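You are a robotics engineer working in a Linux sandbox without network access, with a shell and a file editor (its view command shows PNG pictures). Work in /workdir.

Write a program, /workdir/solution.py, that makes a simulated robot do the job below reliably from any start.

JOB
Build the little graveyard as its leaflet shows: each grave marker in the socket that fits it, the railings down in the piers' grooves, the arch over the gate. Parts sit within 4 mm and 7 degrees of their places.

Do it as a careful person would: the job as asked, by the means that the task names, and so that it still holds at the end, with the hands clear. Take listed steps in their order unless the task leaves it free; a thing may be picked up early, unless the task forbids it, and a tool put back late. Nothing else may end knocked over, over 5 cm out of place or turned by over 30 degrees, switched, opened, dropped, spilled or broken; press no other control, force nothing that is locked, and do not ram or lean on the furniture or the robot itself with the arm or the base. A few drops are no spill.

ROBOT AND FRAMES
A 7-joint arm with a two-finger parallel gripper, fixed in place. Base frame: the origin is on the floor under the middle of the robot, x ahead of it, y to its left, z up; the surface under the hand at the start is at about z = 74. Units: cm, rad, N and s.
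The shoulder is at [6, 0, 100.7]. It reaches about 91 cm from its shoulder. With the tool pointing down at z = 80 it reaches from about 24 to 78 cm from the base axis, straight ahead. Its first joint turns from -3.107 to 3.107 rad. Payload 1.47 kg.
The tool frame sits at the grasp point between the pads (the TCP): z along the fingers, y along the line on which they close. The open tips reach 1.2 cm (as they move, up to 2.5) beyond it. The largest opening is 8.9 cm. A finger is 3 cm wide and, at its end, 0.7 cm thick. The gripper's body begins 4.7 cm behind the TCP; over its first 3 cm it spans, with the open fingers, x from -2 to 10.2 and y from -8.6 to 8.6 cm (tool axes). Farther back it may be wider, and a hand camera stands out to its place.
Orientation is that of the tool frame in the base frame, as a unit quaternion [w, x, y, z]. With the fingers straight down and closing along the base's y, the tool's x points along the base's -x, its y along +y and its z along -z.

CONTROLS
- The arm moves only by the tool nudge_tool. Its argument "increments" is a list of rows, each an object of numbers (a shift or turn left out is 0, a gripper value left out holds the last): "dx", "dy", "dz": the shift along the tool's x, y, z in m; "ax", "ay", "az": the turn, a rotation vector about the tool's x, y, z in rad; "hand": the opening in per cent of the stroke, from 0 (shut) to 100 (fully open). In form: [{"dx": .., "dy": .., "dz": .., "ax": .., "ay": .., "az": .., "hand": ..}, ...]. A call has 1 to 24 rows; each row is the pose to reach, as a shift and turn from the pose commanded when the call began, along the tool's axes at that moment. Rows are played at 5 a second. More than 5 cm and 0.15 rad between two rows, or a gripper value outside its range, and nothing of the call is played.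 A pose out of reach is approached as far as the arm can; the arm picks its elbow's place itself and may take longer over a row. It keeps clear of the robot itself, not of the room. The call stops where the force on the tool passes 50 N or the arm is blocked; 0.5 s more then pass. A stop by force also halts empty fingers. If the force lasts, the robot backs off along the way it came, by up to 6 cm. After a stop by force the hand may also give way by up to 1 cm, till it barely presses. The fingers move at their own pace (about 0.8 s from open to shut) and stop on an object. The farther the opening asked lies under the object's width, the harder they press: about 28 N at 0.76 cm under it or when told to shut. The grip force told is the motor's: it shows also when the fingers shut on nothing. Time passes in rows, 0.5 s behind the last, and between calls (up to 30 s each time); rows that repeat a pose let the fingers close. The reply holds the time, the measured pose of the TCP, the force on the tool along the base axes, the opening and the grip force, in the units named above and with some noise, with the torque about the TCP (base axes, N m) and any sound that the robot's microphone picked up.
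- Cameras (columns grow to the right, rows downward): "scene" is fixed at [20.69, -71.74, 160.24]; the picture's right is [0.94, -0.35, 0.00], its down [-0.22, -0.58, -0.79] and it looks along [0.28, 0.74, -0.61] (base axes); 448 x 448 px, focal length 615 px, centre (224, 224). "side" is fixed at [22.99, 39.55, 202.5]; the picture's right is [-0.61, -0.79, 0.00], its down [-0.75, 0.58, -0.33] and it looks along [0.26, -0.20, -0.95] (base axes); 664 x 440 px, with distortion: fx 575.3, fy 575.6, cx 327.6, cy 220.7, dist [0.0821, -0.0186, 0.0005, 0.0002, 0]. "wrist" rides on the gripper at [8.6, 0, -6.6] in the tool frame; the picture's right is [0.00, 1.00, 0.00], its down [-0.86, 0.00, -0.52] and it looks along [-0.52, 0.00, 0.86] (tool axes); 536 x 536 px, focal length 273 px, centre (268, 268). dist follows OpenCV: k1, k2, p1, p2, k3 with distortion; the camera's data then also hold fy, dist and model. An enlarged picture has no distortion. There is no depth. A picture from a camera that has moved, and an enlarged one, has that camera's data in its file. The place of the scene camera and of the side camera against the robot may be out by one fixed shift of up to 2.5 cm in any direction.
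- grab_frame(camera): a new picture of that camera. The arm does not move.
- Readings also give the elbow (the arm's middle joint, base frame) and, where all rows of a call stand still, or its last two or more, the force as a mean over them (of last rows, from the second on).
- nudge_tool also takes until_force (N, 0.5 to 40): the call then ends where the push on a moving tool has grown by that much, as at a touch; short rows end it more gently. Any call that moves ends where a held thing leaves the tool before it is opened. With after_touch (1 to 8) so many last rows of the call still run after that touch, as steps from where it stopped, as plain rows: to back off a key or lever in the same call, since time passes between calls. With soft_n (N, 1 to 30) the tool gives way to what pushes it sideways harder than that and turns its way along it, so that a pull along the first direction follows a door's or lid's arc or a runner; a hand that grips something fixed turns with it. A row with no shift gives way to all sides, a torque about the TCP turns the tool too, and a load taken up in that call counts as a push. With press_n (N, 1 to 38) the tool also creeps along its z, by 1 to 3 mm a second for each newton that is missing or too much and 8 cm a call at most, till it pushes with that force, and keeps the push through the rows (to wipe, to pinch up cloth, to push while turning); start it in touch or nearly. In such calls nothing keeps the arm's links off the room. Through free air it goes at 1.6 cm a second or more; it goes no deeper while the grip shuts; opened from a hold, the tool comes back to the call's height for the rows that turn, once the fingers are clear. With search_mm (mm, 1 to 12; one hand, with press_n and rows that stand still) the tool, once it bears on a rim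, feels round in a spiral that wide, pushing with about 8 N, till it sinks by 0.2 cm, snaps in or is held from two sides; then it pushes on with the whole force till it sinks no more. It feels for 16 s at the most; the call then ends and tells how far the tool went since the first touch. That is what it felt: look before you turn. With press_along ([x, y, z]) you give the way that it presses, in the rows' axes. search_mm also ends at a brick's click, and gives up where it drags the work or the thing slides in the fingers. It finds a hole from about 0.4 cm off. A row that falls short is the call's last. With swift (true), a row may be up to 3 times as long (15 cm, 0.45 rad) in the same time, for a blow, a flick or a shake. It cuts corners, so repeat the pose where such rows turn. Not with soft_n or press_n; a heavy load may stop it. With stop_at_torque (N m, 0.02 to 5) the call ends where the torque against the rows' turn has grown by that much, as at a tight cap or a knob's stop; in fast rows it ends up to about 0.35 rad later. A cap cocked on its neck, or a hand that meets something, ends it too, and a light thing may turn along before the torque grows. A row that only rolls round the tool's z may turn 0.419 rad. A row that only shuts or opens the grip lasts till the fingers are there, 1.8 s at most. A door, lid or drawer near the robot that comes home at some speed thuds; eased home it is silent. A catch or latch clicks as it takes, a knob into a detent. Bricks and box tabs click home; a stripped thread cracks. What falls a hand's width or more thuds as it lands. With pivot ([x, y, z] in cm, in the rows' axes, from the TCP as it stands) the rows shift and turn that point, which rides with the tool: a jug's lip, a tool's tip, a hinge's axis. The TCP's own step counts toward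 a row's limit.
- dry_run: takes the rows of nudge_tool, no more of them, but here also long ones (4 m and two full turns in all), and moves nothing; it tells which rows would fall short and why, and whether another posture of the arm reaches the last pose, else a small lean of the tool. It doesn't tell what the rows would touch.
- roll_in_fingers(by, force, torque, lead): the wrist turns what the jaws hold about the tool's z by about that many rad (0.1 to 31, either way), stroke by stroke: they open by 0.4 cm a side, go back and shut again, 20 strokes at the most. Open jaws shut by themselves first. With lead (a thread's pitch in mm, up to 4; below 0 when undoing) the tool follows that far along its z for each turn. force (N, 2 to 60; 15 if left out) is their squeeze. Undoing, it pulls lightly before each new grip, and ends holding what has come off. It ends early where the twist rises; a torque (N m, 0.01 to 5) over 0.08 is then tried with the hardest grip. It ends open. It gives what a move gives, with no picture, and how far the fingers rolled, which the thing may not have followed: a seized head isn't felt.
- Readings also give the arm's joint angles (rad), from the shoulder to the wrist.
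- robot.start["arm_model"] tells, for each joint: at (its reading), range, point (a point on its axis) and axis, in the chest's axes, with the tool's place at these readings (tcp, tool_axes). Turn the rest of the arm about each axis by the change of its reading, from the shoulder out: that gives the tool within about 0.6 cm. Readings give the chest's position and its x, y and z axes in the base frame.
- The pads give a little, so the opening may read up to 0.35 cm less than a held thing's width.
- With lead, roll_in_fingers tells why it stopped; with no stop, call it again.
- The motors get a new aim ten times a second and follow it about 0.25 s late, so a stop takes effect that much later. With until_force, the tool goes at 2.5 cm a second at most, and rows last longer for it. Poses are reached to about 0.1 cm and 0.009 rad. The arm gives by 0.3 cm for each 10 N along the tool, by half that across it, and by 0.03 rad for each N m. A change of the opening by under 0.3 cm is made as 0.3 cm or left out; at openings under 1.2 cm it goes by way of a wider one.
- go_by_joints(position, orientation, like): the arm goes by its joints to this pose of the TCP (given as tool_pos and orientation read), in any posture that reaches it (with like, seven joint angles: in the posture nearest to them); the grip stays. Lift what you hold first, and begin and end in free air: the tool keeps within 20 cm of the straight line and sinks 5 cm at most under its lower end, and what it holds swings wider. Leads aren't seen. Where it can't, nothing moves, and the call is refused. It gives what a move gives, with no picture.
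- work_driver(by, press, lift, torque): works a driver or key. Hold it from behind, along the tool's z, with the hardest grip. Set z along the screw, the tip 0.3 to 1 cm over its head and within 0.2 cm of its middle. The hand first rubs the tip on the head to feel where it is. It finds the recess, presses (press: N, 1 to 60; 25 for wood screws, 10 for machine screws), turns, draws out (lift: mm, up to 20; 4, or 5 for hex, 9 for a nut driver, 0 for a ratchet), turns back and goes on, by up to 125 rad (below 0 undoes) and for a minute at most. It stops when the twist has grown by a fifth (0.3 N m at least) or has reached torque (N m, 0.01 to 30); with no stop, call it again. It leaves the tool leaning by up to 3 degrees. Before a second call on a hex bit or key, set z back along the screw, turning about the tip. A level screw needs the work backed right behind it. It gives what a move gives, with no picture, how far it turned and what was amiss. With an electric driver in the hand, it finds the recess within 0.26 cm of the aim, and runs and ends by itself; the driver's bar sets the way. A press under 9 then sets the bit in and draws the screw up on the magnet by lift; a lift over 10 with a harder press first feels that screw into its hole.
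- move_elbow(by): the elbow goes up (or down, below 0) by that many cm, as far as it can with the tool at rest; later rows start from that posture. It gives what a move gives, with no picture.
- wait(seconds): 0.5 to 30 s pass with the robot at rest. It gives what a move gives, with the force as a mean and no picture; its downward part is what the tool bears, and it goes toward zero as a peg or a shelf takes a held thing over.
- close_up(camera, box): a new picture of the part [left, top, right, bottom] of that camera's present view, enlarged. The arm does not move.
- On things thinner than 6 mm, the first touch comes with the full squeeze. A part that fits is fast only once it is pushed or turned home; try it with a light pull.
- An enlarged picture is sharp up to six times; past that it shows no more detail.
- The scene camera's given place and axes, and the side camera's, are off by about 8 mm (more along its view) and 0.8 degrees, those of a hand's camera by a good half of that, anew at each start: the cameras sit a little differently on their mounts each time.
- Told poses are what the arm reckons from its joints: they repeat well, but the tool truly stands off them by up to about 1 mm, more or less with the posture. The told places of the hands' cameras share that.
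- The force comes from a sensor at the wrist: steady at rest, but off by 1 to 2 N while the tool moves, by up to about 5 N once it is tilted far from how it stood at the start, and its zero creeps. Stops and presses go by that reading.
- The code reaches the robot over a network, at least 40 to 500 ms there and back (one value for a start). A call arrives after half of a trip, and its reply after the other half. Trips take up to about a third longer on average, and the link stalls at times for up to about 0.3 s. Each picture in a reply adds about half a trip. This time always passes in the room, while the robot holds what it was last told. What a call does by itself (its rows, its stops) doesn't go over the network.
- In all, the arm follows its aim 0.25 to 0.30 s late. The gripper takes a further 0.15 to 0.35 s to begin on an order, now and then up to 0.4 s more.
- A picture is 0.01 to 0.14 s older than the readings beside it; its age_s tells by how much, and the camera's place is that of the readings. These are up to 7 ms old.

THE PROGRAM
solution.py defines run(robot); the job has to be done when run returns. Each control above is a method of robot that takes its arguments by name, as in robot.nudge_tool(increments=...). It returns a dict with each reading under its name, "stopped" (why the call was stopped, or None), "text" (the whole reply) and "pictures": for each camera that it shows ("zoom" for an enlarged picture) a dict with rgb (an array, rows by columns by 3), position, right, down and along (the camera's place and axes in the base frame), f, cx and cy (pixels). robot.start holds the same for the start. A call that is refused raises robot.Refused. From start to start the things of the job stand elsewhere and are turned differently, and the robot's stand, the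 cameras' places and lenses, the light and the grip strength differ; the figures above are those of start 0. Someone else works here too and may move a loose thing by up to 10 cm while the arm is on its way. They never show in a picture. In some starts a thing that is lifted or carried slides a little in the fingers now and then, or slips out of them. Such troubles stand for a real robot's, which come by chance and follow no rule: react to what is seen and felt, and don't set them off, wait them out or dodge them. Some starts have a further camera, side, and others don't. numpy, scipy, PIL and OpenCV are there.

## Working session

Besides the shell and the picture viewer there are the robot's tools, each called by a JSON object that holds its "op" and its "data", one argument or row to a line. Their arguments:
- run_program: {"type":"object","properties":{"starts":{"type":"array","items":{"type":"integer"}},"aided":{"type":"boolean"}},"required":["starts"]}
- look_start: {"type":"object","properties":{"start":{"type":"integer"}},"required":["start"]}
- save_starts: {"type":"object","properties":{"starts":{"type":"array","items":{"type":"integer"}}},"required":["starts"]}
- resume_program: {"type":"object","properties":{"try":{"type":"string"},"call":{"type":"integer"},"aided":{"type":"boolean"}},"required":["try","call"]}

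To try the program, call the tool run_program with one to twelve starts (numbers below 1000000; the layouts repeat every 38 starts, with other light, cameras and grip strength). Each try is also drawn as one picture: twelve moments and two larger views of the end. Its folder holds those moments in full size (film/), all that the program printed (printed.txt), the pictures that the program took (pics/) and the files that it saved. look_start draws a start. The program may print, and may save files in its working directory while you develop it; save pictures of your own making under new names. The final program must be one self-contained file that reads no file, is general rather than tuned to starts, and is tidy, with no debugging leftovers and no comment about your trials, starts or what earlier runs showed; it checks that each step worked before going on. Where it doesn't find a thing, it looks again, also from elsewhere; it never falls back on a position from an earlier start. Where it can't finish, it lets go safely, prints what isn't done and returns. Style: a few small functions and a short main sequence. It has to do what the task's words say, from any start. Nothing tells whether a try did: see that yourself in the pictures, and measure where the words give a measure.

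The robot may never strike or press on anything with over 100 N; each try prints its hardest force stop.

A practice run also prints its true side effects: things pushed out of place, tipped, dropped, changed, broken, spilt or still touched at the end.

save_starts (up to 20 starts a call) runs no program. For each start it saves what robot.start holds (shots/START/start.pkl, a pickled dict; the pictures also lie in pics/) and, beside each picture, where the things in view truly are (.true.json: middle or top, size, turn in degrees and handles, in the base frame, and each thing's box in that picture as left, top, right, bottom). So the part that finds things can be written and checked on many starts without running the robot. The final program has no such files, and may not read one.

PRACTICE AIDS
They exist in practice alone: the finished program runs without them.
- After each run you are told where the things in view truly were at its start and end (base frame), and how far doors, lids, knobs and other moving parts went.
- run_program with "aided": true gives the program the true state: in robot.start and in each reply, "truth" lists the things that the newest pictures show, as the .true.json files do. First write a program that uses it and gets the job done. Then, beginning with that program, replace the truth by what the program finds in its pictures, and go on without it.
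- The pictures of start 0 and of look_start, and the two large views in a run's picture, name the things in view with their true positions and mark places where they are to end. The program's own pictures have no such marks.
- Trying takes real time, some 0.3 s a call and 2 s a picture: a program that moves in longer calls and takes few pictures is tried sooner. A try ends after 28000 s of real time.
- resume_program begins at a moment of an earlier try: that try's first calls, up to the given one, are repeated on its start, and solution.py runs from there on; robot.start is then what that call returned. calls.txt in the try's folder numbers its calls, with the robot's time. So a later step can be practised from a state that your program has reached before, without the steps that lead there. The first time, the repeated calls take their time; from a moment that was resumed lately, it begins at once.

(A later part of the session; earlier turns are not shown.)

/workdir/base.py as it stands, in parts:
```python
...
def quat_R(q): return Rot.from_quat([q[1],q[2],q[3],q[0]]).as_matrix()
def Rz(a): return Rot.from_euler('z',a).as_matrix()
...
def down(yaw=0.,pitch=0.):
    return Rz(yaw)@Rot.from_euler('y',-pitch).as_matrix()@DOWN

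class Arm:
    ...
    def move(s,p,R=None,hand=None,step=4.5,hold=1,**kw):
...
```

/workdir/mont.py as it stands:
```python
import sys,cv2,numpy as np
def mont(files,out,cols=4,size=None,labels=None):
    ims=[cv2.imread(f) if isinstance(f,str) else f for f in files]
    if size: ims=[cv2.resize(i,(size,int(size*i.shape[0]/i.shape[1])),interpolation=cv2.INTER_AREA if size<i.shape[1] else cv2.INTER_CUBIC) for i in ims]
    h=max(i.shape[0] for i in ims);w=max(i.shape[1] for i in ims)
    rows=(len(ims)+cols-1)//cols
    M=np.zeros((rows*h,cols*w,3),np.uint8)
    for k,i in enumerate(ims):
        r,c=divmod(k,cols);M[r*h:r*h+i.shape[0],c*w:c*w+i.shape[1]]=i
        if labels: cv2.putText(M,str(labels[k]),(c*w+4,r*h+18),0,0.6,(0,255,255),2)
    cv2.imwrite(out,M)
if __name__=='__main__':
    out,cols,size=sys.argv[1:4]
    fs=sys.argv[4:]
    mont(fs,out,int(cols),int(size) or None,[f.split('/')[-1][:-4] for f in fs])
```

View /workdir/v/a.png

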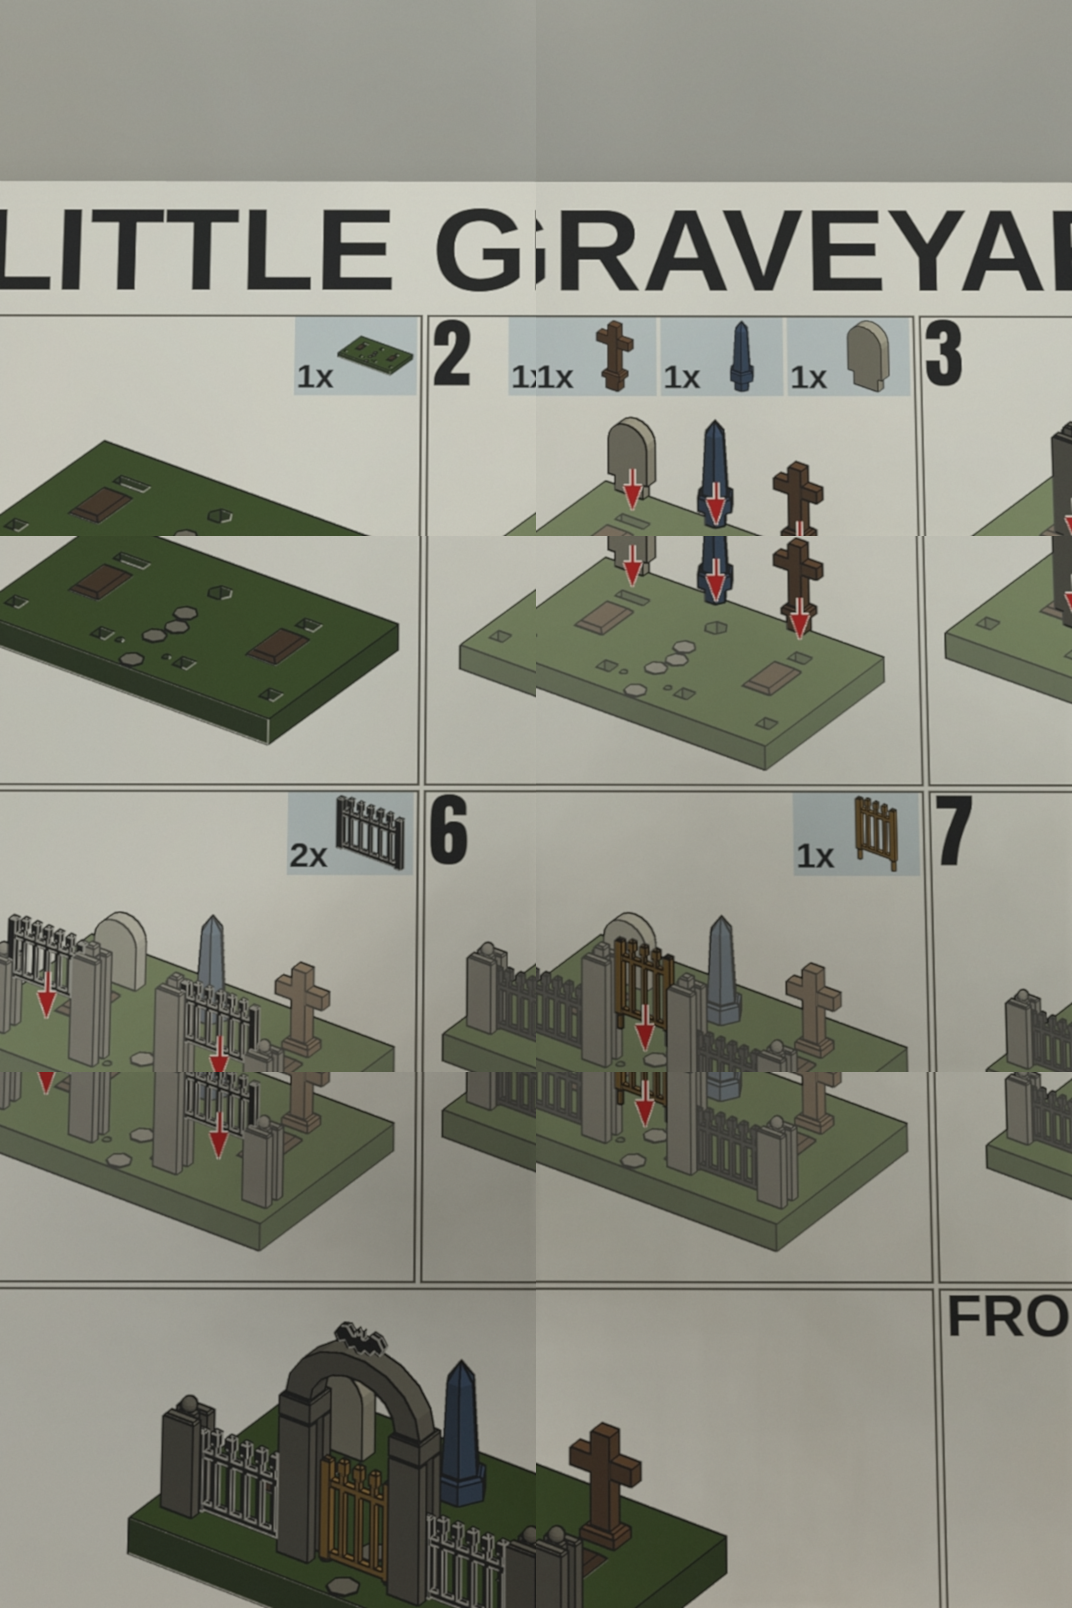

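View /workdir/v/b.png

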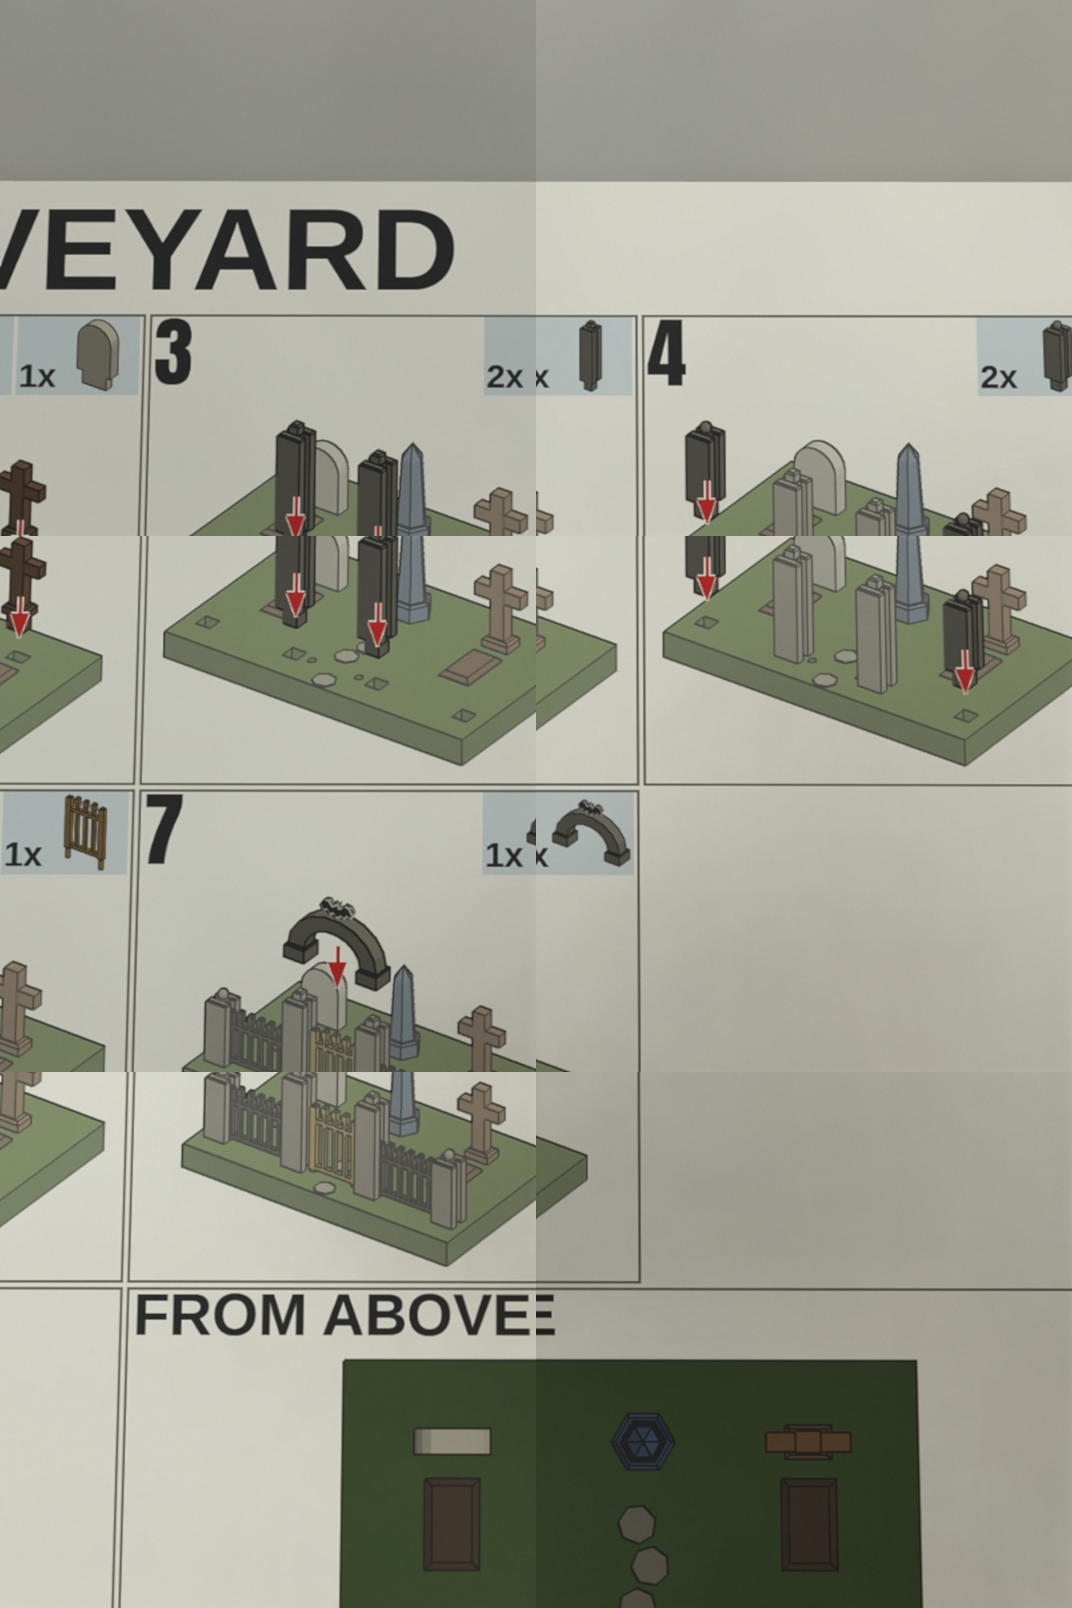

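```bash
cd /workdir; cat >> base.py <<'E'

def proj(c,P):
    d=np.asarray(P,float)-c['position']; z=d@c['along']
    return c['cx']+c['f']*(d@c['right'])/z, c['cy']+c['f']*(d@c['down'])/z
CAMP=np.array([8.6,0,-6.6]); CAMA=np.array([-0.5184,0,0.8551]); CAMD=np.array([-0.8551,0,-0.5184])
def wcam(o):
    R=quat_R(o['orientation']); p=np.array(o['tool_pos'])
    return dict(position=p+R@CAMP,right=R[:,1],down=R@CAMD,along=R@CAMA,f=273.2,cx=268,cy=268)
def zoom(robot,c,P,half):
    u,v=proj(c,P); z=(np.asarray(P)-c['position'])@c['along']; h=min(267,max(45,half*c['f']/z))
    u=np.clip(u,h,536-h); v=np.clip(v,h,536-h)
    return robot.close_up(camera='wrist',box=[int(u-h),int(v-h),int(u-h)+int(2*h),int(v-h)+int(2*h)])
def view_pose(P,yaw,nadir,dist,pitch=0.):
    R=down(yaw,pitch)
    d=Rz(yaw)@np.array([np.sin(nadir),0,-np.cos(nadir)])
    return np.asarray(P)-d*dist-R@CAMP,R
E
cat base.py > solution.py; cat >> solution.py <<'E'

def run(robot):
    a=Arm(robot); log=[]; cur=[0.]
    def go(p,yaw,pitch):
        n=int(abs(yaw-cur[0])/1.5)+1
        p0=a.p.copy(); y0=cur[0]
        for i in range(1,n+1):
            o=a.move(p0+(p-p0)*i/n,down(y0+(yaw-y0)*i/n,pitch),hold=2)
        cur[0]=yaw
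        return o
    def view(name,P,yaw,nadir,dist,half,pitch=0.):
        yaw=np.radians(yaw); p,R=view_pose(P,yaw,np.radians(nadir),dist,pitch)
        assert p[2]>89,(name,p)
        o=go(p,yaw,pitch)
        z=zoom(robot,wcam(o),P,half)
        print(name,len(log),np.round(p,1),o['tool_pos'],o['joint angles'])
        log.append(dict(name=name,o={k:v for k,v in o.items() if k not in('truth','pictures')},pic=z['pictures']['zoom'],z={k:v for k,v in z.items() if k not in('truth','pictures')}))
    G=[55.8,17,77]
    for yaw in (0,-90,-180,-270):
        view('ground',G,yaw,15,24,15)
    view('ground',G,-270,35,32,15)
    view('ground',G,-90,35,32,15,0.3)
    view('ground',G,0,0,24,15,-0.3)
    for nm,P in (('s1',[51.3,28,77]),('s2',[51.3,19.5,77]),('s3',[60,25,77]),('s4',[60,17,77]),('s5',[60,9,77])):
        view(nm,P,0,5,19.5,3)
        view(nm,P,0,35,23,3)
    parts=dict(short=[51.3,37.5,79],tall=[60.3,-1.5,80.3],rail=[69.3,26.5,77.4],gate=[69.3,15.5,78.6],arch=[73.1,4.4,78],head=[70.4,-12.2,78.3],obel=[73.1,14.2,79.8],cross=[39.6,6.1,78.1])
    for nm,yaws in (('short',(0,-90)),('rail',(0,-60)),('gate',(0,-45)),('obel',(-40,-80)),('arch',(0,-62)),('tall',(0,-90)),('head',(-37,-110)),('cross',(-99,-189))):
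        for y in yaws:
            view(nm,parts[nm],y,55,33,5.5)
        view(nm,parts[nm],yaws[-1] if nm in ('cross','short','tall') else 0,18,22,4.5)
    pickle.dump(log,open('log.pkl','wb'))
E
```

```text
(no output)
```

{"op": "run_program", "data": {
  "starts": [0],
  "aided": true
}}

```text
start 0: the program ran to its end; ended at 132 s after 94 calls; force stops 0; side effects: none; picture: runs/006_start0/film.png
truly, at the start (base frame, cm): short corner pier middle [51.3, 37.5, 79.0], turned -90.0 degrees; tall gate pier middle [60.8, 45.5, 80.3], turned 0.0 degrees; tall gate pier middle [60.3, -1.5, 80.3], turned -90.0 degrees; short corner pier middle [51.8, 45.0, 79.0], turned 0.0 degrees; fence railing middle [69.3, 38.5, 77.4], turned -90.0 degrees; fence railing middle [69.3, 26.5, 77.4], turned -90.0 degrees; graveyard gate middle [69.3, 15.5, 78.6], turned -90.0 degrees; gate arch middle [73.1, 4.4, 78.0], turned -152.0 degrees; round headstone middle [70.4, -12.2, 78.3], turned -37.0 degrees; pointed obelisk middle [73.1, 14.2, 79.8], turned -176.0 degrees; grave cross middle [39.6, 6.1, 78.1], turned 171.0 degrees; graveyard ground middle [55.8, 17.0, 76.2], turned -90.0 degrees; little graveyard board middle [61.8, 17.0, 75.0], turned -90.0 degrees
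truly, at the end (base frame, cm): short corner pier middle [51.3, 37.5, 79.0], turned -90.0 degrees; tall gate pier middle [60.8, 45.5, 80.3], turned 0.0 degrees; tall gate pier middle [60.3, -1.5, 80.3], turned -90.0 degrees; short corner pier middle [51.8, 45.0, 79.0], turned 0.0 degrees; fence railing middle [69.3, 38.5, 77.4], turned -90.0 degrees; fence railing middle [69.3, 26.5, 77.4], turned -90.0 degrees; graveyard gate middle [69.3, 15.5, 78.6], turned -90.0 degrees; gate arch middle [73.1, 4.4, 78.0], turned -152.0 degrees; round headstone middle [70.4, -12.2, 78.3], turned -37.0 degrees; pointed obelisk middle [73.1, 14.2, 79.8], turned -176.0 degrees; grave cross middle [39.6, 6.1, 78.1], turned 171.0 degrees; graveyard ground middle [55.8, 17.0, 76.2], turned -90.0 degrees; little graveyard board middle [61.8, 17.0, 75.0], turned -90.0 degrees
117, 0.555, 0.038, 1.478, -0.023, 1.112, -2.983]
s5 16 [55.4  9.  89.2] [55.36, 8.93, 89.21] [0.113, 0.188, 0.068, 2.032, -0.016, 0.923, -2.951]
short 17 [32.9 37.5 91.3] [32.88, 37.49, 91.3] [0.508, 0.04, 0.445, 2.162, -0.019, 0.946, -2.178]
short 18 [51.3 55.9 91.3] [50.43, 54.94, 91.2] [0.864, 1.152, 0.14, 0.414, -0.133, 1.581, -0.721]
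short 19 [51.3 35.7 93.3] [51.86, 34.77, 93.33] [0.562, 0.382, 0.103, 1.641, -0.04, 1.122, -0.969]
rail 20 [50.9 26.5 89.7] [52.05, 25.57, 89.63] [0.248, 0.267, 0.281, 1.927, -0.091, 0.956, -2.639]
rail 21 [60.1 42.5 89.7] [60.2, 42.19, 89.73] [0.614, 0.885, 0.091, 0.934, -0.07, 1.326, -1.477]
rail 22 [71.1 26.5 91.7] [70.21, 29.48, 91.31] [0.38, 1.126, 0.202, 0.461, -0.178, 1.56, -2.573]
gate 23 [50.9 15.5 90.9] [48.9, 20.48, 90.46] [0.257, 0.091, 0.19, 2.122, -0.017, 0.929, -2.585]
gate 24 [56.3 28.5 90.9] [55.66, 33.0, 90.5] [0.463, 0.482, 0.154, 1.578, -0.08, 1.089, -1.616]
gate 25 [71.1 15.5 92.9] [69.03, 18.49, 92.53] [0.168, 0.714, 0.19, 1.154, -0.129, 1.285, -2.693]
obel 26 [59.  26.  92.1] [58.1, 30.19, 91.72] [0.414, 0.49, 0.141, 1.529, -0.075, 1.126, -1.772]
obel 27 [69.9 32.4 92.1] [67.56, 34.51, 91.74] [0.501, 1.162, 0.045, 0.374, -0.04, 1.604, -1.241]
obel 28 [74.9 14.2 94.1] [72.91, 16.38, 93.68] [0.152, 0.913, 0.209, 0.782, -0.166, 1.456, -2.855]
arch 29 [54.7  4.4 90.3] [52.82, 6.27, 89.87] [-0.112, 0.089, 0.25, 2.145, -0.028, 0.908, -3.0]
arch 30 [64.4 20.7 90.3] [62.36, 22.74, 89.85] [0.229, 0.532, 0.199, 1.522, -0.112, 1.098, -1.627]
arch 31 [74.9  4.4 92.3] [73.0, 6.61, 91.9] [-0.058, 0.812, 0.286, 1.021, -0.213, 1.333, -2.964]
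tall 32 [41.9 -1.5 92.6] [40.18, 0.13, 92.13] [-1.785, 1.049, 2.033, 2.478, -0.904, 1.414, -2.391]
tall 33 [60.3 16.9 92.6] [58.23, 18.92, 92.18] [-0.572, 0.621, 1.154, 1.728, -0.611, 1.201, -0.846]
tall 34 [60.3 -3.3 94.6] [58.6, -1.32, 94.16] [-1.091, 0.522, 1.265, 1.833, -0.541, 1.19, -1.236]
head 35 [55.7 -1.1 90.6] [53.97, 0.78, 90.18] [-1.297, 0.649, 1.501, 2.065, -0.728, 1.14, -1.972]
head 36 [76.7  5.1 90.6] [74.87, 7.39, 90.2] [-0.213, 1.044, 0.792, 0.819, -0.67, 1.471, -0.901]
head 37 [ 72.2 -12.2  92.6] [70.59, -9.98, 92.19] [-0.747, 0.986, 1.134, 1.145, -0.862, 1.471, -2.927]
cross 38 [42.5 24.3 90.4] [40.27, 26.0, 89.91] [-1.154, 0.173, 1.833, 2.293, -0.215, 0.906, -0.614]
cross 39 [57.8  3.2 90.4] [55.99, 5.14, 89.95] [-1.92, -0.475, 1.895, 2.0, 0.522, 1.04, -0.131]
cross 40 [37.8  6.4 92.4] [35.99, 8.02, 91.98] [-1.114, -1.288, 1.056, 2.553, 0.99, 1.597, -0.471]
```

```bash
cd /workdir; ls runs/006_start0; head -20 runs/006_start0/printed.txt | cut -c1-200; python3 -c "
from mont import mont
import pickle,cv2
L=pickle.load(open('runs/006_start0/log.pkl','rb'))
ims=[l['pic']['rgb'][:,:,::-1].copy() for l in L]
lab=[f\"{i} {l['name']}\" for i,l in enumerate(L)]
mont(ims[:9],'v/a.png',3,536,lab[:9])
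mont(ims[9:17],'v/b.png',3,536,lab[9:17])
ims=[cv2.rotate(i,cv2.ROTATE_180) for i in ims]
mont(ims[17:29],'v/c.png',3,536,lab[17:29])
mont(ims[29:],'v/d.png',3,536,lab[29:])
print(L[18]['o']['text'])
print(L[18]['z'])
"
```

```text
calls.txt
film
film.png
log.pkl
pics
printed.txt
solution.py
ground 0 [58.2 17.  93.6] [58.14, 16.99, 93.54] [0.379, 0.288, -0.072, 1.768, 0.023, 1.087, -2.843]
ground 1 [55.8 14.6 93.6] [55.77, 14.58, 93.59] [0.476, 0.192, -0.206, 1.901, 0.045, 1.052, -1.316]
ground 2 [53.4 17.  93.6] [53.4, 17.0, 93.62] [0.6, 0.143, -0.269, 1.963, 0.044, 1.037, 0.312]
ground 3 [55.8 19.4 93.6] [55.8, 19.35, 93.59] [0.78, 0.264, -0.452, 1.831, 0.131, 1.077, 1.85]
ground 4 [55.8  7.2 96.6] [55.76, 7.24, 96.66] [0.653, 0.129, -0.534, 1.908, 0.073, 1.124, 1.662]
ground 5 [55.8 25.2 99.4] [55.81, 25.21, 99.45] [0.62, 0.428, -0.059, 1.391, -0.227, 1.491, -0.97]
ground 6 [62.1 17.  92.2] [62.04, 17.0, 92.16] [0.185, 0.716, 0.126, 1.124, 0.005, 1.59, -2.85]
s1 7 [58.2 28.  89.8] [58.17, 27.98, 89.82] [0.356, 0.476, 0.166, 1.609, -0.086, 1.066, -2.595]
s1 8 [46.7 28.  89.2] [46.71, 28.01, 89.23] [0.382, 0.171, 0.229, 2.061, -0.047, 0.916, -2.505]
s2 9 [58.2 19.5 89.8] [58.18, 19.48, 89.84] [0.281, 0.356, 0.086, 1.782, -0.035, 1.009, -2.761]
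s2 10 [46.7 19.5 89.2] [46.7, 19.5, 89.18] [0.309, 0.037, 0.138, 2.227, -0.005, 0.88, -2.691]
s3 11 [66.9 25.  89.8] [66.92, 24.94, 89.81] [0.311, 0.733, 0.124, 1.192, -0.087, 1.223, -2.709]
s3 12 [55.4 25.  89.2] [55.37, 24.98, 89.28] [0.358, 0.351, 0.126, 1.806, -0.051, 0.988, -2.639]
s4 13 [66.9 17.  89.8] [66.92, 16.93, 89.83] [0.211, 0.621, 0.084, 1.374, -0.054, 1.152, -2.84]
s4 14 [55.4 17.  89.2] [55.34, 16.99, 89.2] [0.213, 0.255, 0.127, 1.946, -0.038, 0.946, -2.782]
s5 15 [66.9  9.  89.8] [66.89, 8.93, 89.83] [0.117, 0.555, 0.038, 1.478, -0.023, 1.112, -2.983]
s5 16 [55.4  9.  89.2] [55.36, 8.93, 89.21] [0.113, 0.188, 0.068, 2.032, -0.016, 0.923, -2.951]
short 17 [32.9 37.5 91.3] [32.88, 37.49, 91.3] [0.508, 0.04, 0.445, 2.162, -0.019, 0.946, -2.178]
short 18 [51.3 55.9 91.3] [50.43, 54.94, 91.2] [0.864, 1.152, 0.14, 0.414, -0.133, 1.581, -0.721]
short 19 [51.3 35.7 93.3] [51.86, 34.77, 93.33] [0.562, 0.382, 0.103, 1.641, -0.04, 1.122, -0.969]
t: 59.3
tool_pos: [50.43, 54.94, 91.2]
orientation: [0.003, 0.682, 0.731, 0.0]
wrist_force: [0.2, -0.2, -0.6]
ft_torque: [0.02, 0.02, 0.01]
width: 8.88
grasp_force: 0.1
joint angles: [0.864, 1.152, 0.14, 0.414, -0.133, 1.581, -0.721]
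elbow: [24.2, 22.39, 107.89]
out of reach, approached as far as the arm can: row 6 (row 6: the arm is stretched; short by 1.3 cm and 0.07 rad)
joints allow a turn about the tool's z of: [3.84, -2.269]
chest position: [0.0, -0.0, 100.7]
chest axes: [[1.0, 0.0, 0.0], [0.0, 1.0, 0.0], [0.0, 0.0, 1.0]]
{'stopped': None, 'text': '5.31 times; it has an f, cx and cy of its own', '5.31 times; it has an f, cx and cy of its own': ''}
```

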